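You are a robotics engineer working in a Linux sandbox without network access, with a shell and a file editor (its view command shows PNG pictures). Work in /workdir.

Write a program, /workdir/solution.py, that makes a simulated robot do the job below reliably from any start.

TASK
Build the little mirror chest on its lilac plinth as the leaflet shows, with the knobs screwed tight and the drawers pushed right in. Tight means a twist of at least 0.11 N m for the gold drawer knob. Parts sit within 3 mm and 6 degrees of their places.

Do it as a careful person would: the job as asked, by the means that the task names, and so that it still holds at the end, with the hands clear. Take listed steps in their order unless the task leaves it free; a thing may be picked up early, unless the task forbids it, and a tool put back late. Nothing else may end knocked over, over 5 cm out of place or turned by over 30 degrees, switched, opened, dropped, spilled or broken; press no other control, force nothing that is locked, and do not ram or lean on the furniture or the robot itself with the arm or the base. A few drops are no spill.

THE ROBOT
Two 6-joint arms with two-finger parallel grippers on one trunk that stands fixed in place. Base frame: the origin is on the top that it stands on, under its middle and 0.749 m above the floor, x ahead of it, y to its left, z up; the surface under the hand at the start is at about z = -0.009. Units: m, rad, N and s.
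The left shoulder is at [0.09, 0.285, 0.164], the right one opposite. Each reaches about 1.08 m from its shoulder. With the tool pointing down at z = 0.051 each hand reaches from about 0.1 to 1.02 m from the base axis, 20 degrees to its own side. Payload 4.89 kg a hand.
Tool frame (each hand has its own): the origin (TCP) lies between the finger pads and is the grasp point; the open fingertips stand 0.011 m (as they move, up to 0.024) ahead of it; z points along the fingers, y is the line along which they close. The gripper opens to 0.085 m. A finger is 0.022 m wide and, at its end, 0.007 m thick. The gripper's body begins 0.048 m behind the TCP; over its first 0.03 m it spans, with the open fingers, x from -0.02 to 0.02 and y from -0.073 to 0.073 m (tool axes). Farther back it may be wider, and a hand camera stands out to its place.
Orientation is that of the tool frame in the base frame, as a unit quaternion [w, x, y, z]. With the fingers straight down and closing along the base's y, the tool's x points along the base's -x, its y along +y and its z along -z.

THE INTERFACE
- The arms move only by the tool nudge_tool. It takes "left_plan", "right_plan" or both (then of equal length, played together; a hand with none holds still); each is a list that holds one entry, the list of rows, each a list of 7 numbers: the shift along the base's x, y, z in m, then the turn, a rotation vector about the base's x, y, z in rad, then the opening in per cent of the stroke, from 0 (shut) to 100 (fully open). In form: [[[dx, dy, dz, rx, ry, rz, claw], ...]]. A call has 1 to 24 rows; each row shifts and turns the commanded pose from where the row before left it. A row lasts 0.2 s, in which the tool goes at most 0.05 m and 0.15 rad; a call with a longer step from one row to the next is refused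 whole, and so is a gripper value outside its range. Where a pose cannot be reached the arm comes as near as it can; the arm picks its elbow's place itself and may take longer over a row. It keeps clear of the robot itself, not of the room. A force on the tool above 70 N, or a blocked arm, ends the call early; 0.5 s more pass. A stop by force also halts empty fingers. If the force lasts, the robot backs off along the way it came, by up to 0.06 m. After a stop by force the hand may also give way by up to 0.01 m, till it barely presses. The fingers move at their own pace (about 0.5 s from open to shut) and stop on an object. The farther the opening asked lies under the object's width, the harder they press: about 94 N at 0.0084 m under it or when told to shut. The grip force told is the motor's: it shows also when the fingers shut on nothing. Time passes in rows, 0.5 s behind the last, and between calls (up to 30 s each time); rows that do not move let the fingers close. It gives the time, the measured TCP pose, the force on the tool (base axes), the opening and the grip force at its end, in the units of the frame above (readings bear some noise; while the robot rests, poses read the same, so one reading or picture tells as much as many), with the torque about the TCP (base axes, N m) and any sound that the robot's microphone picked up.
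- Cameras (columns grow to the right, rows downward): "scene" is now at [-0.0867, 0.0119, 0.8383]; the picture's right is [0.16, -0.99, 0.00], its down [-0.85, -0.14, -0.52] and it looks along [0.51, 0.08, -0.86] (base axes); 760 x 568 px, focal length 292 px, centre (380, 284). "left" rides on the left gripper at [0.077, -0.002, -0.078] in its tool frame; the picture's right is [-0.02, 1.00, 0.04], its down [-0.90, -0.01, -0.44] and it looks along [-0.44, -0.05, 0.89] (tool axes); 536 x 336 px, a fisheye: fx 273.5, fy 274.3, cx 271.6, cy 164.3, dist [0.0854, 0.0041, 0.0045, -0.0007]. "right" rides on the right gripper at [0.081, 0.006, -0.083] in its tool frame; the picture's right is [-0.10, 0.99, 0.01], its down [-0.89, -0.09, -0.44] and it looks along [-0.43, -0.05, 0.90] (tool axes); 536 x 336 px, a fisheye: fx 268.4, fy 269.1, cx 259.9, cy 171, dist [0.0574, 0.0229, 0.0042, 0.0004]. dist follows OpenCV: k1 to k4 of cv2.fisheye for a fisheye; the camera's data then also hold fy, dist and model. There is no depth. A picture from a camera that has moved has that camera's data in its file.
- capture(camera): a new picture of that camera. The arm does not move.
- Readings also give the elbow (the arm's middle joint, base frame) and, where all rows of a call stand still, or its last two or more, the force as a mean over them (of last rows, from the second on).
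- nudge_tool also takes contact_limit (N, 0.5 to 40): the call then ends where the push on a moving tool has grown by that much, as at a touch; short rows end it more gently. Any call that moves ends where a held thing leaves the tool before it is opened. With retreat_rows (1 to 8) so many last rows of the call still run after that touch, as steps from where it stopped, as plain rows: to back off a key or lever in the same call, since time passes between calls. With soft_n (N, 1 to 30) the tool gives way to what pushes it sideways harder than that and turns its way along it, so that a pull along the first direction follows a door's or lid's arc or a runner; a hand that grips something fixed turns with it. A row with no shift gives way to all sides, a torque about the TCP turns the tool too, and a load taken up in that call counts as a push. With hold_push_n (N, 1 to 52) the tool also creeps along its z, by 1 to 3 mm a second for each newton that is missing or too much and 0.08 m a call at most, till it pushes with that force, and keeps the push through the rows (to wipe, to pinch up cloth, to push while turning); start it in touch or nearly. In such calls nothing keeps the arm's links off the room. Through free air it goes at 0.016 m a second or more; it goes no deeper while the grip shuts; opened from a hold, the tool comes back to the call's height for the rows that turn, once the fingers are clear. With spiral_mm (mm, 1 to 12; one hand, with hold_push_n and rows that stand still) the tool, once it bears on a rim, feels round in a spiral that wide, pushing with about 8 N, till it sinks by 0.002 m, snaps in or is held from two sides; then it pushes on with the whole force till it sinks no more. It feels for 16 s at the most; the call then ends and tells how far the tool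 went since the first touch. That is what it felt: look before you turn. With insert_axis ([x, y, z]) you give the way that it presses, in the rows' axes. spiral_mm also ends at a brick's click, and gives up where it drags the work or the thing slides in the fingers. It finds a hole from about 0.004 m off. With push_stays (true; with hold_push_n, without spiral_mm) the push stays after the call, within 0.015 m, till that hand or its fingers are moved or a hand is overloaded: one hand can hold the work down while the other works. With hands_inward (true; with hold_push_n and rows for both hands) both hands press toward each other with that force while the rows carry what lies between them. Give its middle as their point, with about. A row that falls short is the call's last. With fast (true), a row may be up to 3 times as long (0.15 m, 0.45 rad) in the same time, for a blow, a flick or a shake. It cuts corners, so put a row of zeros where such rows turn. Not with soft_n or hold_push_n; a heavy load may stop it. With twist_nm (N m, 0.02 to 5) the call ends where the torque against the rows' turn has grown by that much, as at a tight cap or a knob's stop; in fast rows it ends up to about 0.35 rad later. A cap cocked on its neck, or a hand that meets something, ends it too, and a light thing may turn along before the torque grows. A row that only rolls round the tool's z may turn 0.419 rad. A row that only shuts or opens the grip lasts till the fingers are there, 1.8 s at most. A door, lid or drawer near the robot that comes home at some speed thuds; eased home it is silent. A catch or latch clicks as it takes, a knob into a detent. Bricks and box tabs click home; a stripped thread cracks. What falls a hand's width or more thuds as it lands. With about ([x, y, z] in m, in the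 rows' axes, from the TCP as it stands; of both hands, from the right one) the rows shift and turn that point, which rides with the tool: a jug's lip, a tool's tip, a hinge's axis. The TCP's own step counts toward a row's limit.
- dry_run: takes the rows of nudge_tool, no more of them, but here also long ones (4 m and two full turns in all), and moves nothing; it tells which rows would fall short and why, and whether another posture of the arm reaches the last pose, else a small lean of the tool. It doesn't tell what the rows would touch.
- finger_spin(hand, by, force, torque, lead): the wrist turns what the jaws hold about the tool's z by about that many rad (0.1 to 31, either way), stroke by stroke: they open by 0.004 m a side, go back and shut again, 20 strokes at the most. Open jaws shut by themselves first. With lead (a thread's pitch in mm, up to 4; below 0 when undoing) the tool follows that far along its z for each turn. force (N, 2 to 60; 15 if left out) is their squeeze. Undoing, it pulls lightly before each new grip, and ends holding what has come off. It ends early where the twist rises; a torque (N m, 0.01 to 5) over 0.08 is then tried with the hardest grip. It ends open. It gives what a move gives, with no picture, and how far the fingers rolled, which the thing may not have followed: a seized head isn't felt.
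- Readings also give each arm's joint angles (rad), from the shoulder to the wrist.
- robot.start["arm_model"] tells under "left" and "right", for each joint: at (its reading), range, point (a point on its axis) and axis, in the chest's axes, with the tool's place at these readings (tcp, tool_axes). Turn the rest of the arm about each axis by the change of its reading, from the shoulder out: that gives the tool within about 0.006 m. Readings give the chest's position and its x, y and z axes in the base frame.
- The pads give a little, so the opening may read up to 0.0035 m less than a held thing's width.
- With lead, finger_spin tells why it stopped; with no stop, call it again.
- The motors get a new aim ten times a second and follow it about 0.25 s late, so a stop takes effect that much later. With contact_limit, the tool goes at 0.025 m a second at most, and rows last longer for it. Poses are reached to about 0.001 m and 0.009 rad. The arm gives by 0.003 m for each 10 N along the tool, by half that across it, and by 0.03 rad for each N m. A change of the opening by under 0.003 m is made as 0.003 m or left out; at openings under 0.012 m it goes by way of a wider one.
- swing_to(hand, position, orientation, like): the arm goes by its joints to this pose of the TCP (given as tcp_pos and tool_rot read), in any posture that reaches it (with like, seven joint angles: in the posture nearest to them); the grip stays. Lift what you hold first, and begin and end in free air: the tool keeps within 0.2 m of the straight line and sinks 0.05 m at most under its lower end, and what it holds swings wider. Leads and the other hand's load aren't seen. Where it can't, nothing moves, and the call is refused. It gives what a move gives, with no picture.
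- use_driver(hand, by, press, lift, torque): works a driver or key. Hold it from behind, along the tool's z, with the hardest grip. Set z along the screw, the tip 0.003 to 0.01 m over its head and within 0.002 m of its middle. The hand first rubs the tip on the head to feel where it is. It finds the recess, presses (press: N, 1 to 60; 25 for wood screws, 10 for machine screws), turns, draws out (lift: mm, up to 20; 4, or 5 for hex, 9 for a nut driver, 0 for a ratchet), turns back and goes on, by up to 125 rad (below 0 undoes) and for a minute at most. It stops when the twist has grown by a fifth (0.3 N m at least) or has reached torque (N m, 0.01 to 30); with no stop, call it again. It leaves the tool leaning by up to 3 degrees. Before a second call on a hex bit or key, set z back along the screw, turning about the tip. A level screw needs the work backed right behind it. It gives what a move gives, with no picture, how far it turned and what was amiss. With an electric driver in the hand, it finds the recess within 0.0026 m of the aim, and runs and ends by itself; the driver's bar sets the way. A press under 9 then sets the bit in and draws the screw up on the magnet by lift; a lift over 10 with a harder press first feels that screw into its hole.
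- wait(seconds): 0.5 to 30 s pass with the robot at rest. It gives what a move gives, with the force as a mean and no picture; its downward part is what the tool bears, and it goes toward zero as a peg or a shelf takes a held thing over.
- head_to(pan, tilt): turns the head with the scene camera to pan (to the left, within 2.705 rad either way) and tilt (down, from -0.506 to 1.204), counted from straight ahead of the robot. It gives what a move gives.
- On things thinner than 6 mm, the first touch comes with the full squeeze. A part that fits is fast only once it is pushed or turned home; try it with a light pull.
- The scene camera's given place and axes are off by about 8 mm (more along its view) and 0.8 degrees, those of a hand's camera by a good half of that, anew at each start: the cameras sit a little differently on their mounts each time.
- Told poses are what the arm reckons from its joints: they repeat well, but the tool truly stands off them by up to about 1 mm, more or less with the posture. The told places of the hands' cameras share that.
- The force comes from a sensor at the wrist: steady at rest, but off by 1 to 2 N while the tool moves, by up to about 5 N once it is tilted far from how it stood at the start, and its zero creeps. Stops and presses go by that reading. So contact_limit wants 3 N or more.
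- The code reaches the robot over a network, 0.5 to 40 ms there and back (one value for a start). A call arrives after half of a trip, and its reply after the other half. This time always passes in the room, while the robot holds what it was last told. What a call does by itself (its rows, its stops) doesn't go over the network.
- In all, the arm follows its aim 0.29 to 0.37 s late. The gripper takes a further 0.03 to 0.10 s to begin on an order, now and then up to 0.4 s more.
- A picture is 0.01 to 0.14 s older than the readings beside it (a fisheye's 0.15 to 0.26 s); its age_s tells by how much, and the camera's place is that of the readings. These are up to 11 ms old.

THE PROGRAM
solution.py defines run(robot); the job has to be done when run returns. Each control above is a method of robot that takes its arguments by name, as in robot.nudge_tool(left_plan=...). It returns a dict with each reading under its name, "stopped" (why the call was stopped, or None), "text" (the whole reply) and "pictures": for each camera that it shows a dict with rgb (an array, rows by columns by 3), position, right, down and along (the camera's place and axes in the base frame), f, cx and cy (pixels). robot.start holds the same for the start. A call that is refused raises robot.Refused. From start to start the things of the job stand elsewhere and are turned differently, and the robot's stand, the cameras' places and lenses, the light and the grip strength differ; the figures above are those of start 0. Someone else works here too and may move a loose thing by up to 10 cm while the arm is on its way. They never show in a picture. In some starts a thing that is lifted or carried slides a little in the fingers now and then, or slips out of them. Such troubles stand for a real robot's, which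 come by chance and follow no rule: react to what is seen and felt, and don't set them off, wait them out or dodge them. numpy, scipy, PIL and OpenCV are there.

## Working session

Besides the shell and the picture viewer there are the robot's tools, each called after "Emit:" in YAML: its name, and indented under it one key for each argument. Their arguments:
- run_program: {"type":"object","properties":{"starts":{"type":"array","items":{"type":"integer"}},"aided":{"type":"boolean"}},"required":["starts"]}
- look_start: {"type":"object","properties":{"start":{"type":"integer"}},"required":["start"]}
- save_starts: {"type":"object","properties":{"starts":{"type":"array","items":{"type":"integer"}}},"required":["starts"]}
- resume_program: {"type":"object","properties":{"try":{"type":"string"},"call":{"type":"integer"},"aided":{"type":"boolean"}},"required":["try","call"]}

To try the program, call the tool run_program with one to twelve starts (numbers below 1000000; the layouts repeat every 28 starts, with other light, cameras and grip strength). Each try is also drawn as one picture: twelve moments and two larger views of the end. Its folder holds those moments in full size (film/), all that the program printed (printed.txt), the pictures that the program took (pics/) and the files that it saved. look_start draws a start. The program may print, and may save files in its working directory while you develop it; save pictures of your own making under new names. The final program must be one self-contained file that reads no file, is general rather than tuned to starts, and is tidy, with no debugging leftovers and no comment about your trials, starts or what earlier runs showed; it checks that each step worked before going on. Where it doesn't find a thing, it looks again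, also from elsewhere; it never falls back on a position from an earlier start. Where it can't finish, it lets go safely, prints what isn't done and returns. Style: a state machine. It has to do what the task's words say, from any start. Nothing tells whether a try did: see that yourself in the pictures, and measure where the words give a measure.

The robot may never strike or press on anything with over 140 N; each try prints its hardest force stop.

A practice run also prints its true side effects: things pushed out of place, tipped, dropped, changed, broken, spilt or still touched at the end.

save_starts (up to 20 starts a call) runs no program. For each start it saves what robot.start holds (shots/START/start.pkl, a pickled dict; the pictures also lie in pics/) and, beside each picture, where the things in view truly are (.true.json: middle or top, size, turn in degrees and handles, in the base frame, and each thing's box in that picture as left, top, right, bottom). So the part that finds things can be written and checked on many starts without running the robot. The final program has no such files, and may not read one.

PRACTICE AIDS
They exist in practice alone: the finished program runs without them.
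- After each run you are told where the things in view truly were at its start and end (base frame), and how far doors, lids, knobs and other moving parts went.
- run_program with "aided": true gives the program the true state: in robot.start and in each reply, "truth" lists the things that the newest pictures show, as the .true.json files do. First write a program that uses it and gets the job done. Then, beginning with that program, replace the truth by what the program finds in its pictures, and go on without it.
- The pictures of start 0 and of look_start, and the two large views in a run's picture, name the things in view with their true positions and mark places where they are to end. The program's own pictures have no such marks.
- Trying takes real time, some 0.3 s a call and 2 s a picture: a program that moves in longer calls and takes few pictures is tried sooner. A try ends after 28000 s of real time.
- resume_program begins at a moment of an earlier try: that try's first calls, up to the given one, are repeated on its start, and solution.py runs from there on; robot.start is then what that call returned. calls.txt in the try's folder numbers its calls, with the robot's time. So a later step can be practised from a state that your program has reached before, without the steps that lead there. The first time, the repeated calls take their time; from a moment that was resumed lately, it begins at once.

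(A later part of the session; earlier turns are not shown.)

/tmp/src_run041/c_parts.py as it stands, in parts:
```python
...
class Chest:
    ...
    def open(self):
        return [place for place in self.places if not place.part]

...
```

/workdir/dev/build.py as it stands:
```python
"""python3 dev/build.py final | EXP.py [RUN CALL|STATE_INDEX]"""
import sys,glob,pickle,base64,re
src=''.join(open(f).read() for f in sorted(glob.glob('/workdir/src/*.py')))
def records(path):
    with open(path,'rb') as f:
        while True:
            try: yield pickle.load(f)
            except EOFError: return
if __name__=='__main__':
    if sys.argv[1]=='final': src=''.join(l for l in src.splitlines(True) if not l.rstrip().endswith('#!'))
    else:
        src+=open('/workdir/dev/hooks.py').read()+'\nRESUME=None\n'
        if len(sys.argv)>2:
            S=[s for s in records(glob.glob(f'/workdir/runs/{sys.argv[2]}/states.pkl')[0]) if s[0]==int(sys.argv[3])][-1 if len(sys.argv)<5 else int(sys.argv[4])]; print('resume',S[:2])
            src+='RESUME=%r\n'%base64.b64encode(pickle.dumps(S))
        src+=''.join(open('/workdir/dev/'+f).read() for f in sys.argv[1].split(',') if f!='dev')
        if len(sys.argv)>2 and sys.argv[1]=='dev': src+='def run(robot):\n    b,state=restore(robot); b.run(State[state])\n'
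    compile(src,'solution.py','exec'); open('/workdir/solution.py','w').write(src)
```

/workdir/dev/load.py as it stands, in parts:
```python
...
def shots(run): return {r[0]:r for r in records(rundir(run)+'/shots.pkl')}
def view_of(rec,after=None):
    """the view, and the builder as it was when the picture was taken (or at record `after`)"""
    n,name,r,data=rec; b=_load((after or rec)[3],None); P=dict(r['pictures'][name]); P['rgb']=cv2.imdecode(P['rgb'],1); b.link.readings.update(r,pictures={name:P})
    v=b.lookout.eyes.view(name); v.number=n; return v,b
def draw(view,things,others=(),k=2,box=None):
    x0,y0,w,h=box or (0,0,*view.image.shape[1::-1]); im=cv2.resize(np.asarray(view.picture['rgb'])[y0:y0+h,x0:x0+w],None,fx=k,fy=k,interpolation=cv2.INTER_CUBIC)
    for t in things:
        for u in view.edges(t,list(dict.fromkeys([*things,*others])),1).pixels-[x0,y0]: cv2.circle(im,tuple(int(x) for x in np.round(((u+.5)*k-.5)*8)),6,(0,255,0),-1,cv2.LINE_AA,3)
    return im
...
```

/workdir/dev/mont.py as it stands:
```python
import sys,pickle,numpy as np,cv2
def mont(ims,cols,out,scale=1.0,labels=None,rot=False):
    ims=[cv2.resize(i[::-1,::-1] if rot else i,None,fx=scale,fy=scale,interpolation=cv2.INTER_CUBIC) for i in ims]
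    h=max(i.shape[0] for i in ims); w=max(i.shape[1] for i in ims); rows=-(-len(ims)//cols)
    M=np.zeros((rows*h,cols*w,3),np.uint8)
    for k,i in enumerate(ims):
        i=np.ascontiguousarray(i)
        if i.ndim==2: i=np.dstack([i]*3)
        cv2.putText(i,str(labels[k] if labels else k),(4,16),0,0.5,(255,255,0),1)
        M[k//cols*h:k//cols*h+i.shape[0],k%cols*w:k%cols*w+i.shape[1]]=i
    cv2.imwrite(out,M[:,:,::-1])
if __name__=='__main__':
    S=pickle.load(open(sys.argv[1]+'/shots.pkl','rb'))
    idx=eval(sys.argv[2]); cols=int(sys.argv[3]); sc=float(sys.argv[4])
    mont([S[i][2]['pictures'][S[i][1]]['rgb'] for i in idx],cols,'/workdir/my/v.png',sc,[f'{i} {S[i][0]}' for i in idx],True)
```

```bash
cd /workdir; sed -n 220,262p runs/041_start53/log.txt | cut -c1-200; grep -n -B8 "TROUBLE" runs/041_start64/log.txt | cut -c1-200 | head -40; cat src/e_desk.py
```

```text
  582 #369 TROUBLE the right arm fell short of its aim
  582 #369 == RECOVER
  582 #369 == CHECK
  583 #371   chest 0.89 [0.1, -0.0, -0.1, -0.0, -0.0, -0.0]
  583 #371   seated? drawer 1 0.89 0.8 28.6 [0.7, -0.0, 28.5, 0.0, 0.1, 0.0]
  583 #371 == CHOOSE
  583 #371 plan Pushing drawer left 1.95 tilt 45.0
  583 #371 == DELIVER
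  590 #375   chest 0.86 [0.0, 0.0, -0.2, -0.0, 0.0, -0.0]
  598 #379 == CHECK
  598 #381   chest 0.87 [0.1, 0.8, 0.1, -0.1, 0.0, -0.3]
  598 #381   seated? drawer 1 0.89 0.7 -0.2 [0.5, -0.0, -0.3, -0.0, 0.1, 0.0]
  598 #381 == CHOOSE
  598 #381 plan Sliding drawer right 5.94 tilt 55.0
  598 #381 == FETCH
  609 #385   part drawer 0.77 321 0.77 [-0.0, 0.0, 0.2, -0.1, -0.0, 0.0]
  619 #391   grip 50.8 50.7 [-0.7, 1.6, 0.9]
  620 #392 == DELIVER
  626 #395   chest 0.73 [1.1, 0.1, 0.2, -0.0, -0.0, 0.2]
  633 #399   chest 0.82 [-0.2, 0.5, 0.2, -0.0, -0.0, -0.2]
  633 #399   load 0.88 2 [0.3, 0.0, -0.5, -0.1, 0.1, -0.1]
  633 #399   host [0.0, 0.0, 0.0, 0.0, 0.0, -0.0]
  633 #399   host [-0.0, -0.0, -0.0, -0.0, -0.0, -0.0]
  636 #402   chest 0.76 [0.1, 0.2, 0.1, -0.0, -0.0, 0.1]
  637 #404   chest 0.81 [-0.3, 0.5, 0.2, -0.0, -0.0, -0.1]
  637 #404   load 0.89 2 [-0.0, -0.3, -0.1, 0.0, 0.1, -0.2]
  641 #407   lined up 3 [0.0, 2.0] [[0.2, -0.1, 0.2], [0.2, -0.1, 0.4]]
  645 #409   pushed [-0.2, 2.1, 57.8, 0.1, -0.2, -0.1] [0.1, -0.4, -0.6]
  646 #411   chest 0.79 [0.1, 0.1, 0.0, -0.0, -0.0, 0.1]
  651 #413   pushed [-1.2, 2.3, 26.8, 0.1, -0.3, -0.1] [0.3, -0.9, -0.2]
  654 #415 == CHECK
  655 #417   chest 0.8 [0.1, 0.0, -0.0, -0.0, -0.0, -0.1]
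  655 #417   seated? drawer 1 0.88 1.7 27.0 [-1.7, 0.0, 27.0, -0.0, -0.0, 0.0]
  655 #417 == CHOOSE
  655 #417 plan Pushing drawer right 3.21 tilt 55.0
  655 #417 == DELIVER
  663 #421   chest 0.79 [-0.1, -0.1, 0.0, 0.0, -0.0, 0.1]
  670 #425 == CHECK
  671 #427   chest 0.79 [0.3, 0.6, 0.1, -0.0, -0.0, 0.2]
  671 #427   seated? drawer 1 0.52 1.0 0.2 [-0.9, -0.0, 0.2, 0.0, -0.1, 0.0]
  671 #427 == CHOOSE
  671 #427 plan Sliding drawer left 5.6 tilt 25.0
  671 #427 == FETCH
89-  364 #207   part short wall 0.89 127 0.89 [0.2, 0.6, 0.0, -0.0, 0.0, 0.0]
90-  370 #211   grip 6.6 6.6 [0.0, -0.9, -0.3]
91-  373 #214   rack? short wall 0.91 0.43
92-  373 #214 == DELIVER
93-  378 #217   chest 0.71 [0.5, 0.1, 0.0, -0.0, 0.1, 0.1]
94-  387 #221   chest 0.85 [-0.4, -0.0, 0.1, -0.0, -0.0, -0.1]
95-  387 #221   load 0.53 2 [-0.6, 0.1, -0.7, 0.0, 0.2, 0.1]
96-  391 #224    said: stopped in row 5 (right hand): TOUCH
97:  391 #224 TROUBLE the short wall met something above its place
98-  391 #224 == RECOVER
99-  394 #227 == CHOOSE
100-  394 #227 == DELIVER
101-  397 #230   chest 0.77 [0.0, -0.2, 0.2, -0.0, -0.0, 0.1]
102-  398 #232   chest 0.83 [-0.1, 0.1, 0.1, -0.0, -0.0, -0.0]
103-  398 #232   load 0.5 2 [0.1, -0.1, 0.2, -0.0, 0.1, 0.0]
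104-  403 #236    said: stopped in row 4 (right hand): TOUCH
105:  403 #236 TROUBLE the short wall met something above its place


# ------------------------------------------------------------------ the desk and the ways across it

WINDOW_SILL = box("white", (-2000, -570), (-78, 0), (130, 210))
CORNER = Shape([box("wall", (-8, 300), 4000, 4000), box("wall", 4000, (-15, 300), 4000), WINDOW_SILL], None)
POLE = Shape([box("grey", (-110, 45), 70, (0, 130)), disc("grey", 120, (-20, 45)), box("grey", (-110, -20), 70, (0, 900))], None)
BASE_PLATE = Shape([box("grey", 200, 200, (-2, 2))], None)
LEAFLET_LEAN = 30 * DEG


class Desk:
    """What is known to stand on and around the desk, and how the arms get past it.

    The leaflet is modelled with a margin. The leeway is how much of that a hand may use up.
    """

    FAR, ELBOW_ROOM, ABOVE_ALL, LOW_COST = 0.03, 0.018, 0.106, 50
    POSTURES = ((-0.35, 1.2, 0.9), (-0.15, 0.5, 0.35), (0.05, 0.65, 0.75))
    PARKED = np.array([[pan, *posture, np.pi / 2, 0]
                       for posture in POSTURES for pan in (0, 0.5, 1.1, 1.4, 1.65, -0.5, -0.8, -1, -1.3, -1.6)])

    def __init__(self, arms):
        self.arms, self.height, self.things, self.leeway = arms, 0.0, [], 0.0
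        self.fixtures = [Thing(POLE, pose()), *(Thing(BASE_PLATE, pose(arm.linkage.base * [1, 1, 0])) for arm in arms)]
        self.parkings = {arm: arm.linkage.place(self.PARKED[:1])[0] for arm in arms}
        self.chance = np.random.default_rng(0)

    def set_room(self, corner, leaflet):
        self.fixtures[3:] = corner, leaflet
        for arm in self.arms:
            spots = arm.linkage.place(self.PARKED)[0]
            self.parkings[arm] = np.array([spots[0], *spots[1:][self.clearance(arm, spots[1:], Arm.STROKE) > 0.012]])

    def among(self, things):
        """The desk as it would be with just these things on it."""
        desk = copy.copy(self)
        desk.things = list(things)
        return desk

    def without(self, *things):
        return self.among(thing for thing in self.things if thing not in things)

    def other(self, arm):
        return self.arms[arm is self.arms[0]]

    def clearance(self, arm, tools, width, load=None, beside=None):
        """How far the arm, the hand and its load keep from everything else, for each tool pose.

        load is a thing posed in the tool frame, and beside the other hand (out of the way if left
        out). A pose out of reach counts as -1.
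        """
        tools = np.reshape(tools, (-1, 4, 4))
        joints, margins = arm.linkage.solve(tools)
        result = np.full(len(tools), -1.0)
        reached = margins > 0
        if not reached.any():
            return result
        tools, radii = tools[reached], Linkage.RADII
        spheres = arm.linkage.place(joints[reached])[1]
        own = hand_points(width, load)
        points = apply(tools, own)
        gaps = [points[..., 2] - self.height, (spheres[..., 2] - radii - self.ELBOW_ROOM - self.height)[:, Linkage.WRIST]]
        other = self.other(arm)
        things = self.without(arm.load, other.load).things + self.fixtures
        if beside:
            things += [beside, other.load.placed(beside.pose @ other.hold)] if other.load else [beside]
        for thing in things:
            near = thing.gap(tools[:, :3, 3], 1.0) < norm(own).max() + self.FAR
            gap = np.full((len(tools), 1), self.FAR)
            gap[near, 0] = thing.gap(points[near], self.FAR).min(1) + self.leeway * (thing in self.fixtures[4:])
            gaps += [gap, (thing.gap(spheres, 0.13) - radii - self.ELBOW_ROOM * (thing in self.things))[:, 4:]]
        others = other.linkage.spheres(beside.pose) if beside else other.spheres[None, :3]
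        few, trunk, wrist, upper = points[:, ::7], slice(0, Linkage.WRIST.start), Linkage.WRIST, Linkage.UPPER
        for a, b, reach in ((few, spheres[:, trunk], 0.028 + radii[trunk]),
                            (few, others, 0.02 + radii[:others.shape[1]]),
                            (spheres, others, 0.017 + radii[:, None] + radii[:others.shape[1]]),
                            (spheres[:, wrist], spheres[:, upper], 0.018 + radii[wrist, None] + radii[upper])):
            gap = (norm(a[:, :, None] - b[:, None]) - reach).min(2)
            gaps.append(np.minimum(gap, 10 * gap))
        gaps.append(3 * (norm(points - spheres[:, wrist.start, None]) - Linkage.WRIST_HOUSING))
        result[reached] = np.min([gap.min(1) for gap in gaps], 0)
        Desk.last = gaps, things, beside  #!
        return result

    def headroom(self, tools, width, load=None):
        """How high the hand and its load are above the desk, for one tool pose or several."""
        return apply(tools, hand_points(width, load))[..., 2].min(-1) - self.height

    def lifted(self, tool, extra, width, load=None):
        """The pose, raised if need be till hand and load are that far above all loose things."""
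        return pose(EZ * max(0.0, self.ABOVE_ALL + extra - self.headroom(tool, width, load))) @ tool

    def route(self, arm, goal, beside):
        """A clear way for the arm, or None. If it can, it goes straight up, across above all things, and down.

        An arm whose last way has failed takes one at random.
        """
        width, load = max(arm.width, arm.opening), arm.load and arm.load.placed(arm.hold)
        clearance = functools.partial(self.clearance, arm, width=width, load=load, beside=beside)
        stops = np.array([self.lifted(end @ pose(-EZ * back), extra, width, load) for back in (0, 0.08)
                          for extra in (-1, 0.012, 0.06, 0.135) for end in (arm.aim, goal)])
        count, joints = len(stops), arm.linkage.solve(stops)[0]
        detours = (self.chance.dirichlet([0.4] * 3, 80) @ [*joints[4:6], self.PARKED[0]]
                   + self.chance.normal(size=(80, 6)) * self.chance.uniform(0.05, 0.45, (80, 1)))
        stops = np.vstack([stops, arm.linkage.place(detours)[0]])
        joints, room, index = arm.linkage.solve(stops)[0], clearance(stops), np.arange(len(stops))
        room[0] = max(room[0], 0)
        straight = (np.maximum(index, index[:, None]) < count) & ((index + index[:, None]) % 2 == 0)
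        costs = norm((joints[:, None] - joints) * [2, 2, 2, 1, 1, 1]) + 0.05
        costs *= self.chance.uniform(0.25 if arm.snagged else 1, 1, costs.shape)
        costs[(self.headroom(stops, width, load) < self.ABOVE_ALL)[:, None] & ~straight] += self.LOW_COST
        costs[room < np.where(index < count, np.clip(room[index % 2], 0, 0.008), 0.018)] = np.inf
        costs = np.maximum(costs, costs.T)

        @functools.lru_cache(maxsize=None)
        def leg(a, b):
            """The path from one stop to another, and what it really costs."""
            path = (arm.line if straight[a, b] else arm.linkage.sweep)(stops[a], stops[b])
            if clearance(finer(stops[a], path)).min() < min(room[a], room[b], 0.016) - 0.004:
                return path, np.inf
            high = straight[a, b] or self.headroom(path, width, load).min() >= self.ABOVE_ALL
            return path, costs[a, b] if high else costs[a, b] % self.LOW_COST + self.LOW_COST

        for _ in range(120):
            before, way = csgraph.dijkstra(costs, indices=0, return_predecessors=True)[1], [1]
            while way[0] > 0:
                way.insert(0, before[way[0]])
            if way[0] < 0:
                break
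            dearer = next((pair for pair in zip(way, way[1:]) if leg(*pair)[1] > costs[pair] + 1), None)
            if not dearer:
                return np.vstack([leg(*pair)[0] for pair in zip(way, way[1:])])
            alike = [norm(joints - joints[k]) < 0.5 for k in dearer]
            costs += 0.3 * np.outer(*alike) * ~straight
            costs[dearer] = leg(*dearer)[1]
        return None

    def reach(self, arm, goal):
        """Bring the arm to the goal, with the other one giving way if need be; tells whether it can."""
        other = self.other(arm)
        for spot in [other.aim, *([] if other.busy else self.refuges(arm, [goal, arm.aim])[:4])]:
            path = self.route(arm, goal, hand_at(spot, other.width))
            if path is not None and (spot is other.aim or self.withdraw(other, spot)):
                arm.journey(path)
                return True
        return False

    def travel(self, arm, goal):
        if not (self.reach(arm, goal) or self.reach(arm, self.parkings[arm][0]) and self.reach(arm, goal)):
            no_way(self, arm, goal)  #!
            raise Trouble(f"the {arm.side} arm has no clear way")

    def withdraw(self, arm, spot):
        """Bring the arm to the spot if there is a clear way; tells whether there is."""
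        path = self.route(arm, spot, self.other(arm).hand)
        if path is not None and apart(arm.aim, spot)[0] > 0.01:
            arm.journey(path)
        return path is not None

    def back_off(self, arm):
        """Draw the hand back along its fingers, slowly at first, as far as the robot and the room allow."""
        path = arm.aim @ pose(-np.multiply.outer(np.linspace(0, 1, 7)[1:] ** 1.7 * 0.07, EZ))
        gaps = self.among([]).clearance(arm, [arm.aim, *path], arm.width, beside=self.other(arm).hand)
        arm.follow(path[np.minimum.accumulate(gaps[1:]) >= min(gaps[0], 2 * MM)])
        arm.aim = arm.tool

    def loosen(self, arm):
        """Edge the arm out of a tight spot by small steps."""
        load = arm.load and arm.load.placed(arm.hold)
        for _ in range(6):
            tools = [arm.aim, *arm.aim @ moved(self.chance.uniform(-5, 5, (60, 6)) * Arm.RESOLUTION)]
            best = self.clearance(arm, tools, arm.width, load, self.other(arm).hand).clip(max=0.012).argmax()
            if best == 0:
                break
            arm.follow([tools[best]])

    def refuges(self, arm, tools):
        """The parkings in which the other arm leaves room for these poses, best first."""
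        other, tools = self.other(arm), np.reshape(tools, (-1, 4, 4))
        spots, radii = self.parkings[other], np.r_[Linkage.RADII, 0.09]
        own, others = (np.hstack([linkage.spheres(poses), apply(poses, [-0.06 * EZ])])
                       for linkage, poses in ((arm.linkage, tools), (other.linkage, spots)))
        gaps = (norm(own[None, :, :, None] - others[:, None, None]) - radii - radii[:, None])[..., 3:].min((2, 3))
        order = np.argsort(0.004 * norm(other.linkage.solve(spots)[0] - other.joints) - gaps.clip(max=0.1).mean(1))
        clearance = functools.partial(self.among([]).clearance, arm, tools[0], 0.03)
        return [spots[k] for k in order if gaps[k, 0] > 0.012
                or gaps[k, 0] > -0.03 and clearance(beside=hand_at(spots[k], other.width)) > 5 * MM]

    def make_way(self, arm, tools):
        """Park the other arm where it is least in the way of these poses."""
        any(self.withdraw(self.other(arm), spot) for spot in self.refuges(arm, tools)[:4])


def finer(start, path):
    return np.vstack([between(a, b, 2) for a, b in zip([start, *path], path)])
```

```bash
cd /workdir; sed -n 105,125p runs/041_start64/log.txt | cut -c1-200; sed -n 1,60p dev/load.py; sed -n 220,242p runs/041_start64/calls.txt | cut -c1-250; cat dev/hooks.py
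```

```text
  403 #236 TROUBLE the short wall met something above its place
  403 #236 == RECOVER
  422 #246    said: stopped in row 3 (right hand): TOUCH
  425 #248   set down [0.5, 0.1, 20.9, 0.3, 0.0, -0.1]
  426 #250   part short wall 0.87 127 0.87 [0.2, 0.9, 0.0, -0.0, 0.1, 0.1]
  426 #250 == CHOOSE
  426 #250 plan Seating short wall left 6.54 tilt 30.0
  426 #250 == FETCH
  441 #255   part short wall 0.95 128 0.95 [0.3, 0.6, 0.1, 0.0, -0.1, -0.3]
  451 #262   grip 6.6 6.6 [-0.6, -1.9, -0.5]
  454 #265   rack? short wall 0.94 0.47
  454 #265 == DELIVER
  458 #268   chest 0.91 [0.2, -0.2, 0.4, -0.0, 0.0, -0.3]
  458 #268   load 0.86 1 [-0.7, -0.1, -0.4, -0.1, -0.0, -0.1]
  465 #272   chest 0.91 [0.0, -0.1, 0.4, -0.0, -0.0, -0.0]
  475 #277   chest 0.8 [0.1, 0.4, 0.0, -0.0, -0.0, 0.1]
  475 #277   load 0.8 2 [0.4, 0.2, -0.4, 0.3, -0.2, 0.3]
  476 #278   lined up 1 [0.0, 0.0] [[-0.3, 0.1, -0.3], [-0.0, 0.1, -0.3]]
  479 #280    said: stopped in row 5 (left hand): TOUCH
  479 #280   pushed [0.2, 0.7, 5.1, -0.0, -0.4, -0.2] [-0.6, -0.9, -1.5]
  482 #282    said: stopped in row 5 (left hand): TOUCH
"""exec solution.py (dev build) and give access to saved states/shots"""
import os,sys; os.environ['OMP_NUM_THREADS']='1'; sys.path.insert(0,'/workdir/dev'); os.chdir('/workdir')
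import glob
from build import records
from mont import mont
from fake import Fake,truth_of
exec(compile(''.join(open(f).read() for f in sorted(glob.glob('/workdir/src/*.py'))+['/workdir/dev/hooks.py']+[f'/workdir/dev/{x}' for x in os.environ.get('EXTRA','').split(',') if x]),'sol','exec'))
note=lambda *a:print(*[round(float(x),2) if isinstance(x,(float,np.floating)) else x for x in a])
unpack=_load
def rundir(run): return glob.glob(f'/workdir/runs/{run}')[0]
def state(run,calls): return _load([s for s in records(rundir(run)+'/states.pkl') if s[0]<=calls][-1][2],None)
def shots(run): return {r[0]:r for r in records(rundir(run)+'/shots.pkl')}
def view_of(rec,after=None):
    """the view, and the builder as it was when the picture was taken (or at record `after`)"""
    n,name,r,data=rec; b=_load((after or rec)[3],None); P=dict(r['pictures'][name]); P['rgb']=cv2.imdecode(P['rgb'],1); b.link.readings.update(r,pictures={name:P})
    v=b.lookout.eyes.view(name); v.number=n; return v,b
def draw(view,things,others=(),k=2,box=None):
    x0,y0,w,h=box or (0,0,*view.image.shape[1::-1]); im=cv2.resize(np.asarray(view.picture['rgb'])[y0:y0+h,x0:x0+w],None,fx=k,fy=k,interpolation=cv2.INTER_CUBIC)
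    for t in things:
        for u in view.edges(t,list(dict.fromkeys([*things,*others])),1).pixels-[x0,y0]: cv2.circle(im,tuple(int(x) for x in np.round(((u+.5)*k-.5)*8)),6,(0,255,0),-1,cv2.LINE_AA,3)
    return im
if __name__=='__main__':
    S=shots(sys.argv[1]); idx=eval(sys.argv[2])
    mont([cv2.imdecode(S[i][2]['pictures'][S[i][1]]['rgb'],1) for i in idx],int(sys.argv[3]),'my/v.png',float(sys.argv[4]),list(idx),True)
220 387.3 s wait
221 387.3 s capture
222 388.6 s nudge_tool
223 389.7 s nudge_tool
224 391.1 s nudge_tool
225 392.2 s nudge_tool
226 393.2 s nudge_tool
227 394.1 s nudge_tool
228 395.9 s nudge_tool
229 396.9 s wait
230 396.9 s capture
231 398.1 s wait
232 398.1 s capture
233 399.4 s nudge_tool
234 400.5 s nudge_tool
235 401.6 s nudge_tool
236 403.0 s nudge_tool
237 404.1 s nudge_tool
238 405.1 s nudge_tool
239 406.0 s nudge_tool
240 411.9 s nudge_tool
241 414.2 s nudge_tool
242 417.7 s nudge_tool


# ---- development hooks
import pickle,time,io,base64,zlib,traceback,os
np.set_printoptions(suppress=True,linewidth=220,legacy="1.25")
_G=globals(); _S=dict(calls=0,n=0,link=None)
def _names(): return {**{k:v for k,v in _G.items() if isinstance(v,(type,Shape))and not k.startswith('_') and k!='Rotation'},**{'kind '+k:v for k,v in KINDS.items()}}
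def _dump(b):
    ids={id(v):k for k,v in _names().items()}; ids[id(b.link.robot)]='robot'; f=io.BytesIO()
    class P(pickle.Pickler):
        def persistent_id(s,o): return ids.get(id(o)) or ('none' if isinstance(o,View) else None)
    r=b.link.readings; b.link.readings={k:v for k,v in r.items() if k not in('pictures',)}
    P(f).dump(b); b.link.readings=r; return zlib.compress(f.getvalue())
def _load(data,robot):
    N={**_names(),'robot':robot,'none':None}
    class U(pickle.Unpickler):
        def persistent_load(s,k): return N[k]
    b=U(io.BytesIO(zlib.decompress(data))).load()
    for t in b.desk.things: t.shape=next((s for s in RACKS if np.allclose(s.high,t.shape.high)),t.shape)
    for t in b.desk.things: t.__dict__.setdefault('examined',False)
    b.lookout.__dict__.setdefault('searches',2)
    for c in b.lookout.eyes.cameras.values(): c.__dict__.setdefault('greys',np.ones((1,3),np.float32))
    for p in b.chest.places if b.chest else (): p.__dict__.setdefault('tries',p.__dict__.get('pushes',0))
    if b.job: b.job.__dict__.setdefault('checked',False)
    for a in b.desk.arms: a.__dict__.setdefault('snagged',False)
    return b
def mm(v,d=1): return np.round(np.asarray(v,float)*1000,d).tolist()
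def r1(v,d=1): return np.round(np.asarray(v,float),d).tolist()
def rel(a,b):
    s=step_between(pose(),inverse(a)@b); return mm(s[:3])+r1(s[3:]/DEG)
def note(*a):
    with open('log.txt','a') as f: print('%5.0f #%d'%(_S['link'].readings['time'] if _S['link'] else 0,_S['calls']),*[round(float(x),2) if isinstance(x,(float,np.floating)) else x for x in a],file=f)
def said(r): return ' | '.join(l for l in r.get('text','').split('\n') if l.strip() and not l.startswith(('time','left_','right_','chest','head','left joints','right joints','taken')))
_call=Link.call
def _counted(self,control,**k):
    _S['link']=self; _S['calls']+=1; r=_call(self,control,**k); t=said(r)
    if t and not all(x.startswith(('hardest','stops so')) for x in t.split(' | ')): note('   said:',t.replace('the force on the tool changed by as much as was asked','TOUCH').replace("; the commanded pose now lies on the row's line, as far along as the tool got",'')[:300])
    return r
Link.call=_counted
_look=Eyes.look
def _kept(self,name):
    v=_look(self,name); os.makedirs('.',exist_ok=True); v.number=_S['calls']
    with open('shots.pkl','ab') as f:
        P=dict(v.picture); P['rgb']=cv2.imencode('.png',np.asarray(P['rgb']))[1]
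        pickle.dump((v.number,name,{**{k:x for k,x in self.link.readings.items() if k not in('pictures','arm_model','text')},'pictures':{name:P}},_dump(_S['b']) if 'b' in _S else None),f)
    return v
Eyes.look=_kept
def checkpoint(b,state):
    _S.update(b=b,state=state); note('==',state)
    with open('states.pkl','ab') as f: pickle.dump((_S['calls'],state,_dump(b)),f)
def restore(robot):
    calls,state,data=pickle.loads(base64.b64decode(RESUME)); b=_load(data,robot); _S.update(calls=calls,b=b,link=b.link); b.link.readings.update(robot.start); return b,state
TRUE={'short':'short wall','long':'long wall','chest top':'top','floral':'drawer','post':'post','pane':'pane','rail':'rail','knob':'knob'}
def true_pose(t): return pose([*t['centre'][:2],t['foot_top_z'][0]])@turned(EZ*t['yaw']*DEG)
def why(d,arm,T,width,**k):
    q,m=arm.linkage.solve(T[None]); c=d.clearance(arm,T,width,**k)[0]
    if m[0]<=0: return 'reach %s'%r1(q[0],2)
    gaps,things,beside=Desk.last; names=['desk','desk-wrist']+[n+x for n in [['pole','plateL','plateR','corner','leaflet'][d.fixtures.index(t)] if t in d.fixtures else 'hand2' if t is beside else getattr(getattr(t,'kind',0),'name','rack/plinth') for t in things] for x in('','-arm')]+['hand-self','hand-other','arm-other','wrist-self','hand-wrist']
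    i=int(np.argmin([g.min() for g in gaps])); return '%s[%d] %.0f'%(names[i],gaps[i].argmin(),c*1000) if c<.03 else 'ok'
def no_way(d,arm,goal):
    w=max(arm.width,arm.opening); load=arm.load and arm.load.placed(arm.hold); o=d.other(arm)
    for n,T in(('from',arm.aim),('to',goal)):
        note('no way',arm.side,n,mm(T[:3,3],0),r1(T[:3,2]),[why(d,arm,d.lifted(T,h,w,load),w,load=load) for h in(-1,.012,.06,.135)],'| beside',why(d,arm,T,w,load=load,beside=o.hand),len(d.refuges(arm,T)))
    note('no way: other can go',[d.route(o,p,arm.hand) is not None for p in d.refuges(arm,[goal,arm.aim])[:4]],o.busy)
```

```bash
cd /workdir; cat > /tmp/a.py <<'E'
exec(open('/workdir/dev/load.py').read().split("if __name__")[0])
S=shots('041_start64'); ks=[k for k in S if 214<=k<=235]; print([(k,S[k][1]) for k in ks])
ims=[]
for k in ks[1:]:
    nx=min(j for j in S if j>k)
    v,b=view_of(S[k]); 
    ims.append(draw(v,[a.load for a in b.desk.arms if a.load],b.desk.things,k=2))
mont(ims,2,'my/v.png',0.9,ks[1:],True)
E
python3 /tmp/a.py
```

```text
[(214, 'right'), (217, 'right'), (221, 'left'), (230, 'right'), (232, 'left')]
```

View /workdir/my/v.png

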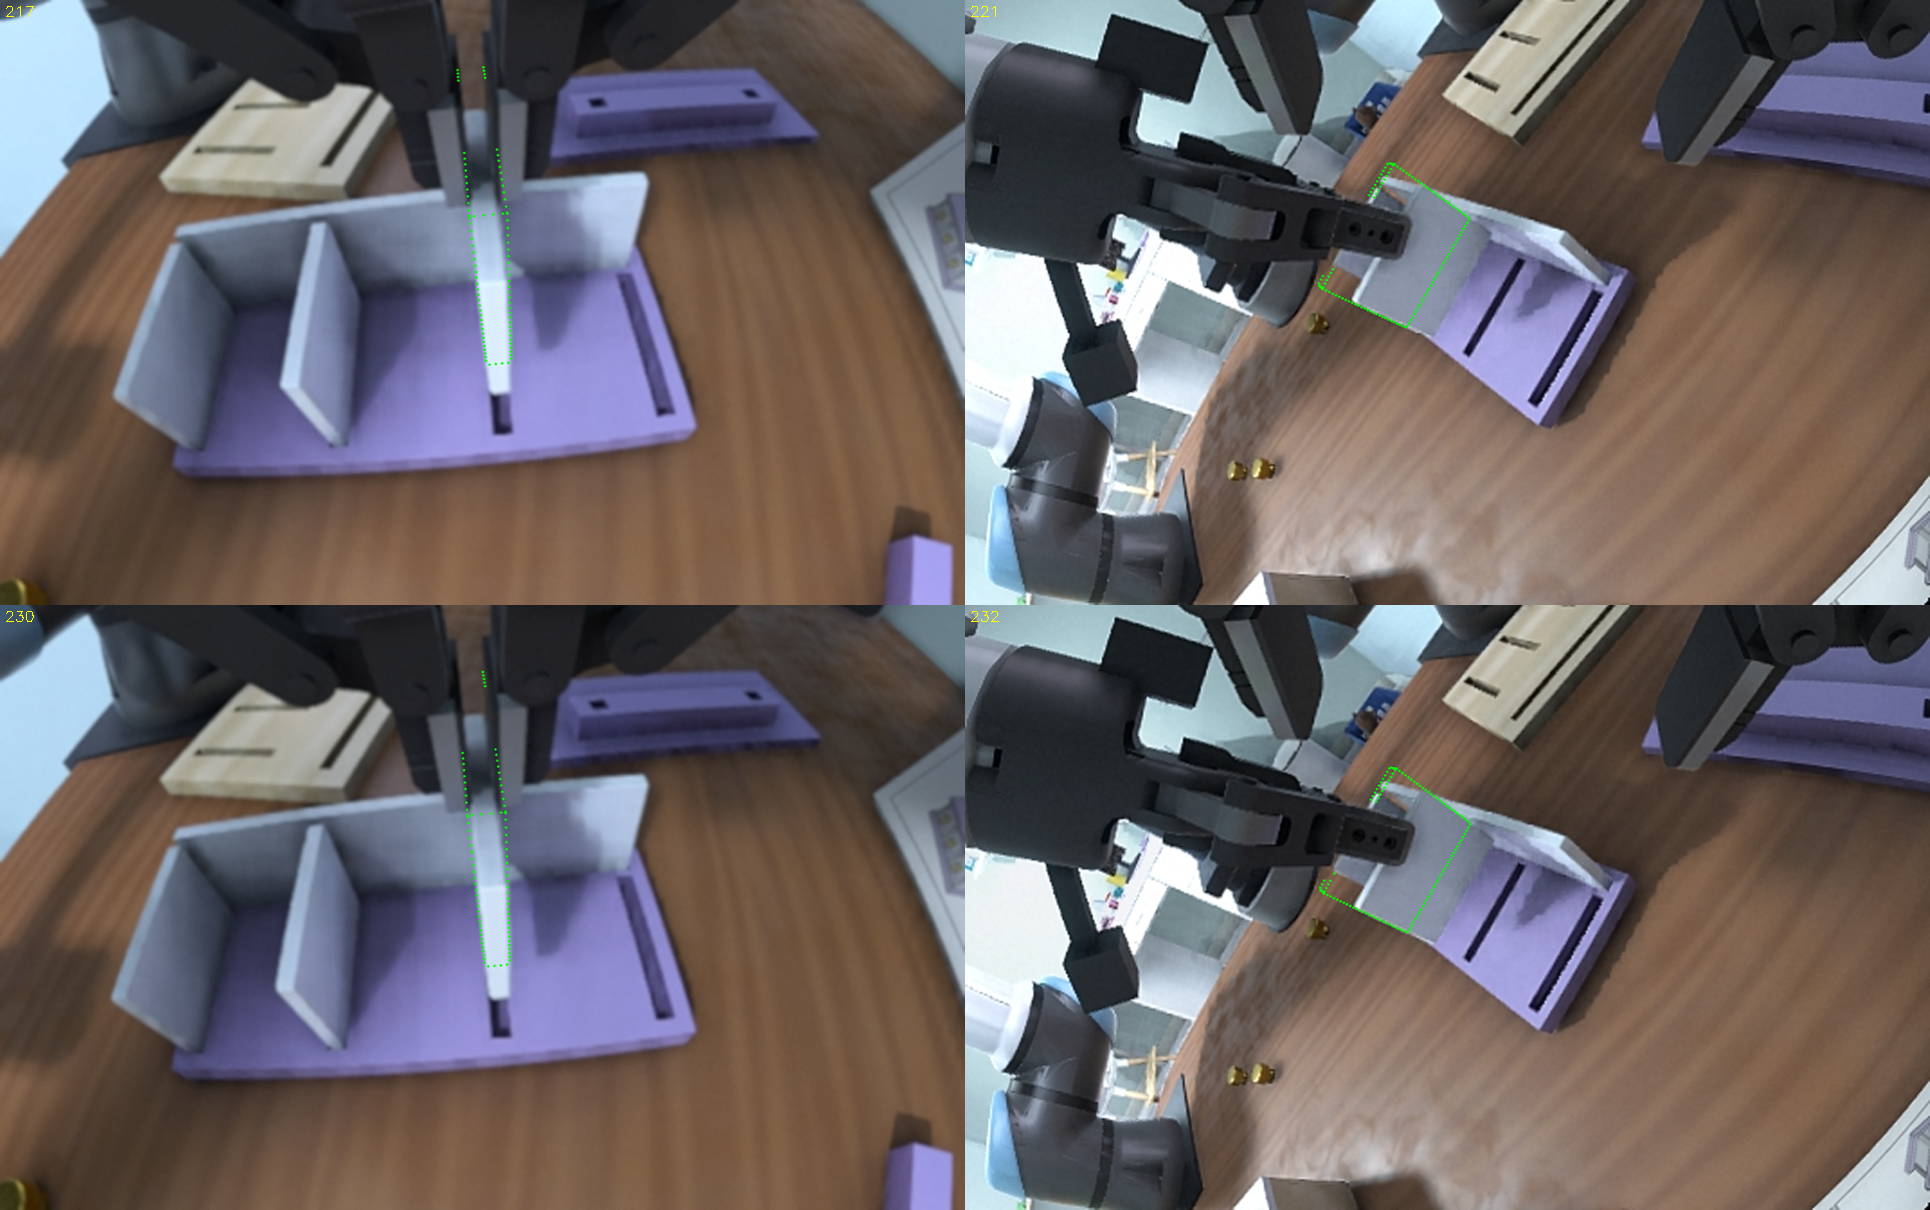

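```bash
cd /workdir; cat src/i_lookout.py
```

```text
# ------------------------------------------------------------------ looking

class Lookout:
    """Moves the cameras about and keeps the model of the desk and the chest up to date."""

    REGION = np.array([[-0.06, -0.52], [0.74, 0.62]])
    STATIONS = np.array([(0.25, -0.37, 0), (0.44, -0.41, 0), (0.6, -0.32, 0), (0.42, -0.16, 0), (0.29, -0.02, 0), (0.13, -0.13, 0)])
    # distance, roll, tilt, lean, right, down
    CALIBRATION = ((0.24, -145, 0, 0, 0, 5), (0.24, -85, 30, 180, -20, 10), (0.24, -15, 35, -90, 0, 0),
                   (0.22, -15, 40, 180, 0, 15), (0.24, 30, 35, 90, 10, 15), (0.21, 65, 0, 0, -15, 15),
                   (0.24, 120, 0, 0, 0, 0))

    def __init__(self, link, desk):
        self.link, self.desk, self.eyes = link, desk, Eyes(link, desk.arms)
        self.scene, self.chest, self.gaps, self.searches = None, None, [], 0

    @property
    def loose(self):
        """The parts that are neither in the chest nor in a hand."""
        taken = self.chest.things + [arm.load for arm in self.desk.arms]
        return [thing for thing in self.desk.things if isinstance(thing, Part) and thing not in taken]

    def missing(self, kind):
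        return len(self.chest.named(kind.name)) - sum(thing.shape is kind.shape for thing in self.desk.things)

    @property
    def lacking(self):
        return [kind for kind in KINDS.values() if self.missing(kind)]

    def forget(self, thing):
        """Drop a thing that is not where it was, and note where to look for it."""
        note("forget", getattr(getattr(thing, "kind", 0), "name", "rack"), mm(thing.middle, 0))  #!
        self.desk.things.remove(thing)
        self.gaps.append(thing.middle * [1, 1, 0])
        for place in self.chest.places:
            if place.part is thing:
                place.part = None

    # ---- taking pictures

    def safe(self, arm, tools, hands=(None,)):
        """Those of the poses that are clear, also of these other hands, once raised above unknown things."""
        load = arm.load and arm.load.placed(arm.hold)
        tools = np.array([self.desk.lifted(tool, 0.012, arm.width, load) for tool in tools])
        for hand in hands:
            tools = tools[self.desk.clearance(arm, tools, arm.width if load else arm.STROKE, load, hand) > 0.015]
        return tools

    def viewpoints(self, arm, point, offset, hands=(None,)):
        """The safe poses in which the hand's camera looks at the point from that offset, easiest first."""
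        tools = facing(point + offset, heading(np.arange(8) * np.pi / 4), -offset) @ inverse(self.eyes.mounts[arm])
        strain = norm(arm.linkage.solve(tools)[0] - arm.joints) + 3 * tools[:, 2, 2]
        return self.safe(arm, tools[np.argsort(strain)], hands)

    def look_between_fingers(self, arm):
        if not arm.load and arm.opening < arm.STROKE:
            arm.grip(arm.STROKE)
        return self.eyes.look(arm.side)

    def look_from(self, arm, tools):
        """A view from the first of the poses that the arm can get to, or None."""
        for tool in tools[:3]:
            if self.desk.reach(arm, tool):
                return self.look_between_fingers(arm)
        return None

    def look_at(self, point, offset, arm=None):
        """A view of the point from about that offset, by the given arm if it can, else by the other."""
        arm = arm or min(self.desk.arms, key=lambda arm: norm(point - arm.linkage.base) + bool(arm.load))
        for slant, arm in itertools.product((1, 0.5, 0), (arm, self.desk.other(arm))):
            view = self.look_from(arm, self.viewpoints(arm, point, norm(offset) * unit(offset * [slant, slant, 1])))
            if view:
                return view
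        return None

    def look_down(self, point, height, arm=None):
        """A view of a point on the desk, from above or, near the desk's borders, from farther in."""
        point = np.r_[point[:2], self.desk.height]
        inward = np.r_[(0.28, 0) - point[:2], 0]
        for pull in (0.15, 0.5):
            view = self.look_at(point + pull * inward / 2, EZ * height + pull * inward / 2, arm)
            if view:
                return [view]
        return []

    def look_about(self, point, distance):
        """Views of a point on the desk from above and from all sides."""
        sides = heading(np.arange(4) * np.pi / 2 + self.desk.chance.uniform(0, np.pi))
        views = (self.look_at(np.r_[point[:2], self.desk.height], distance * unit(EZ + 0.6 * side)) for side in (0, *sides))
        return list(filter(None, views))

    def look_round(self, point, sides):
        """Views of a point of the chest from above its front, from each of the sides (-1 to 1)."""
        offsets = [self.chest.plinth.pose[:3, :3] @ unit([0.7 * side, -0.8, 0.9]) * 0.22 for side in sides]
        arm = min(self.desk.arms, key=lambda arm: norm(arm.aim[:3, 3] - point))
        return [view for view in (self.look_at(point, offset, arm) for offset in offsets) if view]

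    # ---- the first look round

    def find_plinth(self):
        """Find the room and the plinth, and calibrate the cameras on the plinth."""
        desk = self.desk
        self.link.call("head_to", pan=desk.chance.uniform(-0.08, 0.08), tilt=1.05)
        self.scene = self.eyes.look("scene")
        desk.set_room(*find_room(self.scene, desk.height))
        lids = likely_spots([self.scene], PLINTH.high[:2], desk.height + 0.01, self.REGION)[:2]
        hints = sorted((lid[:3, 3] for _, lid in lids), key=lambda hint: norm(hint - (0.27, 0.05, 0)))
        for hint in [*hints, *self.STATIONS[::-1], *self.STATIONS * [1, -1, 1]]:
            views, region = self.look_down(hint, 0.3), around(hint, 0.13)
            found = [pair for scale in (0.92, 0.97, 1.02) if views
                     for pair in sightings([Thing(PLINTH, pose(), scale)], views, desk, region, 1, slack(5, 4, 10, 1))]
            score, plinth = max(found, key=lambda pair: pair[0], default=(0, None))
            note("plinth?", mm(hint, 0), [round(pair[0], 2) for pair in found])  #!
            if score > 0.58:
                plinth.pose = levelled(plinth.pose, desk.height)
                self.calibrate_on(plinth)
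                desk.things, desk.height = [plinth], plinth.pose[2, 3]
                self.see_room(slack(32, 0.5, 4, 0.3))
                self.chest = Chest(plinth)
                return
        raise Trouble("the plinth was not found")

    def calibrate_on(self, plinth):
        views = []
        for arm in sorted(self.desk.arms, key=lambda arm: norm(arm.aim[:3, 3] - plinth.middle)):
            for distance, roll, tilt, *rest in self.CALIBRATION:
                tools = [self.eyes.aiming(arm, plinth.middle, distance, roll, tilt * part, *rest)
                         for part in (1, 0.7, 0.4, 0)]
                views += filter(None, [self.look_from(arm, self.safe(arm, tools))])
        errors = calibrate(plinth, views)
        note("cal", r1(errors, 2), round(plinth.scale, 4), mm(plinth.pose[:3, 3]))  #!
        if len(views) < 6 or (errors > 0.5).sum() > 1:
            raise Trouble("the views of the plinth do not agree")

    def see_room(self, *slacks):
        """Find the room anew, with the scene camera's view aligned on what the hands' cameras have found."""
        desk, scene = self.desk, copy.copy(self.scene)
        seen = [thing.placed(thing.pose) for thing in desk.things]
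        frame = facing(seen[0].middle, scene.pose[:3, 1], seen[0].middle - scene.eye)
        shares = [share(fit(seen, [scene], (), freedom, frame)) for freedom in slacks]
        note("room", r1(shares, 2), rel(desk.things[0].pose, seen[0].pose))  #!
        if shares[-1] > 0.5:
            scene.told = desk.things[0].pose @ inverse(seen[0].pose) @ scene.told
            desk.set_room(*find_room(scene, desk.height))

    # ---- searching

    def search(self):
        """Look about where things went missing and then, if the kit is not complete, all over the desk."""
        self.searches += 1
        gaps, self.gaps = self.gaps[:2], []
        for gap in gaps:
            views = self.look_about(gap, 0.3)
            self.take_stock(views)
            for kind in self.lacking:
                self.find_fallen(kind, views, around(gap, 0.17))
        if self.lacking or not gaps:
            shift = self.desk.chance.uniform(-0.04, 0.04, 3) * (len(self.desk.things) > 1)
            views = [view for arm, station in itertools.product(self.desk.arms, self.STATIONS)
                     for view in self.look_down(station * arm.linkage.mirror + shift, 0.34, arm)]
            self.take_stock(views)
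            if self.searches == 1 and len(self.desk.things) > 1:
                self.see_room(slack(30, 1.5, 15, 1), slack(5, 2, 25, 3))
            for kind in self.lacking:
                self.find_parts(kind, views)
            for kind in self.lacking:
                self.find_fallen(kind, views, self.REGION)
        self.gaps = []

    def take_stock(self, views):
        if not views:
            raise Trouble("the desk could not be looked at")
        self.find_chest(views)
        self.notice_gaps(views)
        self.find_racks(views)

    def find_chest(self, views):
        """Find the chest anew if it is not where it was."""
        chest, top = self.chest, self.chest.named("top")[0].part
        things = sorted(chest.things, key=lambda thing: thing is not top)
        near = best_views(things[0], views, self.desk.things)
        if seen_share(things[0], near[0], ()) < 0.7 or self.track_chest(near) > 0.5:
            return
        models = [thing.placed(inverse(chest.plinth.pose) @ thing.pose) for thing in things]
        for score, found in sightings(models, views, self.desk.among([]), self.REGION, 3)[:1]:
            note("chest anew?", score, mm(found.middle, 0))  #!
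            if score > 0.5:
                move_all(things, found.pose @ inverse(things[0].pose))

    def notice_gaps(self, views):
        """Forget the things that the views should show well, but don't."""
        for thing in self.desk.without(self.chest.plinth, *(arm.load for arm in self.desk.arms)).things:
            others, trial = self.desk.without(thing).things, thing.placed(thing.pose)
            near = [view for view in views if norm(view.eye - thing.middle) < 0.42 and seen_share(thing, view, others) > 0.6]
            if near and all(likeness(trial, [view], others) < 0.5 for view in near):
                near = best_views(trial, near, others)
                fit([trial], near, others, slack(3, 3, 1))
                note(" doubt", getattr(getattr(thing, "kind", 0), "name", "rack"), likeness(trial, near, others))  #!
                if likeness(trial, near, others) < 0.38:
                    self.forget(thing)

    def find_racks(self, views):
        desk = self.desk
        for shape in RACKS:
            rack, *parts = full_rack(shape, self.chest.scale)
            known = [thing for thing in desk.things if thing.shape is shape]
            if not known:
                found = sightings([rack, *(part for part in parts if self.missing(part.kind))], views, desk, self.REGION, 3)
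                note("racks", [(round(score, 2), mm(thing.middle[:2], 0)) for score, thing in found])  #!
                known = [thing for score, thing in found[:1] if score > 0.43]
                desk.things += known
            expected = [part.placed(rack.pose @ part.pose) for rack in known for part in parts]
            expected = [part for part in expected if self.missing(part.kind) and not overlaps(part, self.loose, -2 * MM)]
            for part in expected:
                score = pin_down([part], views, desk.things + expected, [slack(2, 16 if part.shape is POST else 1), slack(6, 3, 2, 14)])
                note(" in rack", part.kind.name, score)  #!
                self.admit(part, score, 0.45)

    def find_parts(self, kind, views):
        """Find parts that stand upright on the desk."""
        desk = self.desk
        found = sightings([Part(kind, pose(), self.chest.scale)], views, desk, self.REGION, 3 * self.missing(kind) + 1)
        note("found", kind.name, [(round(score, 2), mm(part.middle[:2], 0)) for score, part in found if score > 0.25])  #!
        for score, part in found:
            if not overlaps(part, desk.things, 3 * MM):
                self.admit(part, score, 0.33)

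    def admit(self, part, score, least):
        """Add a sighted part to the known things: at once if it is plain in the first search, else after a closer look."""
        if self.missing(part.kind) and score > 0.6 and self.searches == 1:
            self.desk.things.append(part)
        elif self.missing(part.kind) and score > least:
            self.confirm(part)

    def find_fallen(self, kind, views, region):
        """Find parts that may lie any way up."""
        desk, model, spots = self.desk, Part(kind, pose(), self.chest.scale), []
        for score, guess in fallen_sightings(model, views, desk, region):
            if score < 0.33 or not self.missing(kind) or len(spots) > 2:
                break
            if all(norm(guess.middle - spot) > 0.03 for spot in spots):
                spots.append(guess.middle)
                self.confirm(guess)

    def confirm(self, guess):
        """Look at a likely part from all sides, and add it to the known things if it is there."""
        desk, views = self.desk, self.look_about(guess.middle, 0.22)
        found = [(rating(guess, views, desk), guess)]
        if found[0][0] < 0.7:
            found += fallen_sightings(guess, views, desk, around(guess.middle, guess.shape.radius + 0.03))
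        part = max(found, key=lambda pair: pair[0])[1]
        score = rating(part, views, desk, part.look_alikes)
        note("confirm", part.kind.name, mm(guess.middle, 0), found[0][0], score, mm(part.middle, 0), r1(part.pose[2, :3], 2))  #!
        if score > 0.55:
            desk.things.append(part)

    # ---- keeping track

    def track_chest(self, views, but=None):
        """Fit the chest as a whole; tells the share of its edges that was seen."""
        plinth, things = self.chest.plinth, self.chest.things
        move_all(things, levelled(plinth.pose, self.desk.height) @ inverse(plinth.pose))
        start, fitted = plinth.pose, [thing for thing in things if thing is not but]
        seen = locate(fitted, views, self.desk.things, [slack(1.5, 0.7), slack(7, 3.5), slack(20, 9)])
        if seen < 0.45:
            move_all(fitted, start @ inverse(plinth.pose))
        move_all(set(things) - set(fitted), plinth.pose @ inverse(start))
        note("  chest", seen, rel(start, plinth.pose))  #!
        return seen

    def see_chest(self, views, but=None):
        if self.track_chest(views, but) < 0.45:
            self.gaps.append(self.chest.plinth.middle)
            raise Trouble("the chest is not where it was")

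    def see_part(self, part, views):
        """Fit a part by itself; one that is not there is forgotten."""
        start = part.pose
        locate([part], views, self.desk.things, [slack(3, 3, 1, 0.7), slack(14, 14, 1, 0.7)])
        support = edge_support([part], views, self.desk.things)
        note("  part", part.kind.name, share(support), len(support), likeness(part, views, self.desk.things), rel(start, part.pose))  #!
        if len(support) < 20:
            part.pose = start
        elif likeness(part, views, self.desk.things) < 0.4:
            self.forget(part)
            raise Trouble(f"the {part.kind.name} is not where it was")

    def find_open_side(self, part, arm):
        """Look at one side of an upright post or drawer after the other, and turn its model to the open one."""
        turns = spins(part.pose[:3, 3], 4 if part.shape is POST else 2)
        others, supports = self.desk.without(part).things, []
        for turn in turns:
            trial = part.placed(turn @ part.pose)
            offset = 0.2 * unit(trial.pose[:3, :3] @ OPEN_SIDES[part.shape] + 1.3 * EZ)
            view = self.look_at(part.middle, offset, arm) or self.eyes.look(arm.side)
            fit([trial], [view], others, slack(2, 2, 1, 0.7))
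            supports.append(opening_support(trial, view, others))
            if supports[-1] > 0.6:
                break
        note("  groove", r1(supports, 2))  #!
        part.pose, part.examined = turns[np.argmax(supports)] @ part.pose, True

    def came_along(self, rack, part, before, after):
        """Whether a rack hangs on a part, judging by views from before and after that was lifted."""
        others, foot = self.desk.without(rack).things, pose((*part.middle[:2], rack.middle[2] + LIFT))
        stayed = rack.placed(rack.pose)
        locate([stayed], [before], others, [slack(2, 1), slack(10, 6)], foot)
        raised = rack.placed(pose(0.8 * LIFT * EZ) @ stayed.pose)
        against = locate([stayed], [after], others, [slack(1.5, 1), slack(3, 3)], foot)
        in_favour = locate([raised], [after], others, [slack(2, 4, 4, 6), slack(3, 12, 5, 9)], foot)
        note("  rack?", part.kind.name, against, in_favour)  #!
        return in_favour > max(0.45, against + 0.17)

    def look_across(self, arm, point, way):
        """The other hand's view of the arm's load near that point, along the line on which the fingers close.

        That hand keeps clear of the way (poses) that the arm is to go.
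        The arms reckon a little differently, so the view is shifted to agree about the chest.
        """
        other, chest, across = self.desk.other(arm), self.chest, unit(arm.tool[:3, 1] * [1, 1, 0])
        across = across * np.copysign(1, across @ (other.linkage.base - point))
        offsets = [0.26 * unit(turned(turn * DEG * EZ)[:3, :3] @ across * side + rise * EZ)
                   for turn, rise in ((0, 0.8), (30, 0.8), (-30, 0.8), (40, 1.3), (-40, 1.3)) for side in (1, -1)]
        hands = [hand_at(tool, arm.width + RELEASE_GAP) for tool in (arm.tool, *way)]
        for tool in (tool for offset in offsets for tool in self.viewpoints(other, point, offset, hands)[:1]):
            if self.desk.withdraw(other, tool):
                view, start = self.look_between_fingers(other), chest.plinth.pose
                self.see_chest([view])
                back = start @ inverse(chest.plinth.pose)
                move_all(chest.things, back)
                view.told = back @ view.told
                return [view]
        return []

    def see_load(self, arm, views):
        """Find how the part sits in the fingers."""
        arm.load.pose = arm.tool @ arm.hold
        slacks = [np.r_[np.array([shift, 0.6, shift]) * MM, np.array([0.7, turn, 0.7]) * DEG]
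                  for shift, turn in ((1.5, 1.5), (6, 6), (12, 18))]
        start = arm.hold  #!
        seen = locate([arm.load], views, self.chest.things, slacks, arm.tool @ pose(EZ * 0.01),
                      enough=0.9 if len(views) > 1 else 0.7)
        note("  load", seen, len(views), rel(pose(), inverse(arm.tool) @ arm.load.pose @ inverse(start)))  #!
        if seen < 0.42:
            raise Trouble(f"the {arm.load.kind.name} has shifted too far in the fingers")
        arm.hold = inverse(arm.tool) @ arm.load.pose
        for view in views:
            view.held = {arm.load: copy.copy(arm.load)}

    def see_drawer(self, drawer, views):
        """Find how far a drawer stands out of its bay, in doubt as far as was thought; tells the share seen."""
        others = self.desk.without(self.chest.plinth, drawer).things
        outs = np.array([0, -4, 4, 8, 12])
        trials = [drawer.placed(drawer.at(z=out)) for out in outs]
        shares = [share(fit([trial], views, others, slack(2, 1))) for trial in trials]
        best = np.argmax(shares + 0.12 * (outs == 0))
        drawer.pose = trials[best].pose
        return shares[best]

    def is_seated(self, place, views):
        """Whether a placed part is in its seat (a drawer may stand out of it); None if the views don't show it."""
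        self.see_chest(views, but=place.part)
        part, model = place.part, self.chest.model(place)
        if len(edge_support([part], views, self.desk.things)) < 20:
            return None
        if place.host:
            part.pose = model.pose @ pose(EZ * self.chest.standing_out(place.host))
        if part.shape is DRAWER:
            seen = self.see_drawer(part, views)
        else:
            seen = locate([part], views, self.desk.things, [slack(1.5, 1, 1.5, 0.7), slack(5, 3, 7, 3)])
        mouths = part.kind.tips + EZ * part.kind.depth
        misses = (part.to_world(mouths) - model.to_world(mouths)) @ model.pose[:3, :3]
        note("  seated?", part.kind.name, len(views), seen, mm(norm(misses[:, :2]).max()), mm(misses[:, 2].max()), rel(model.pose, part.pose))  #!
        deep = bool(place.host) or misses[:, 2].max() < (0.04 if part.kind.name == "drawer" else 2.4 * MM)
        seated = bool(seen > 0.3 and norm(misses[:, :2]).max() < 4 * MM and deep)
        if seated:
            part.pose = model.pose @ pose(EZ * misses[:, 2].mean() * (part.kind.name == "drawer"))
        return seated
```

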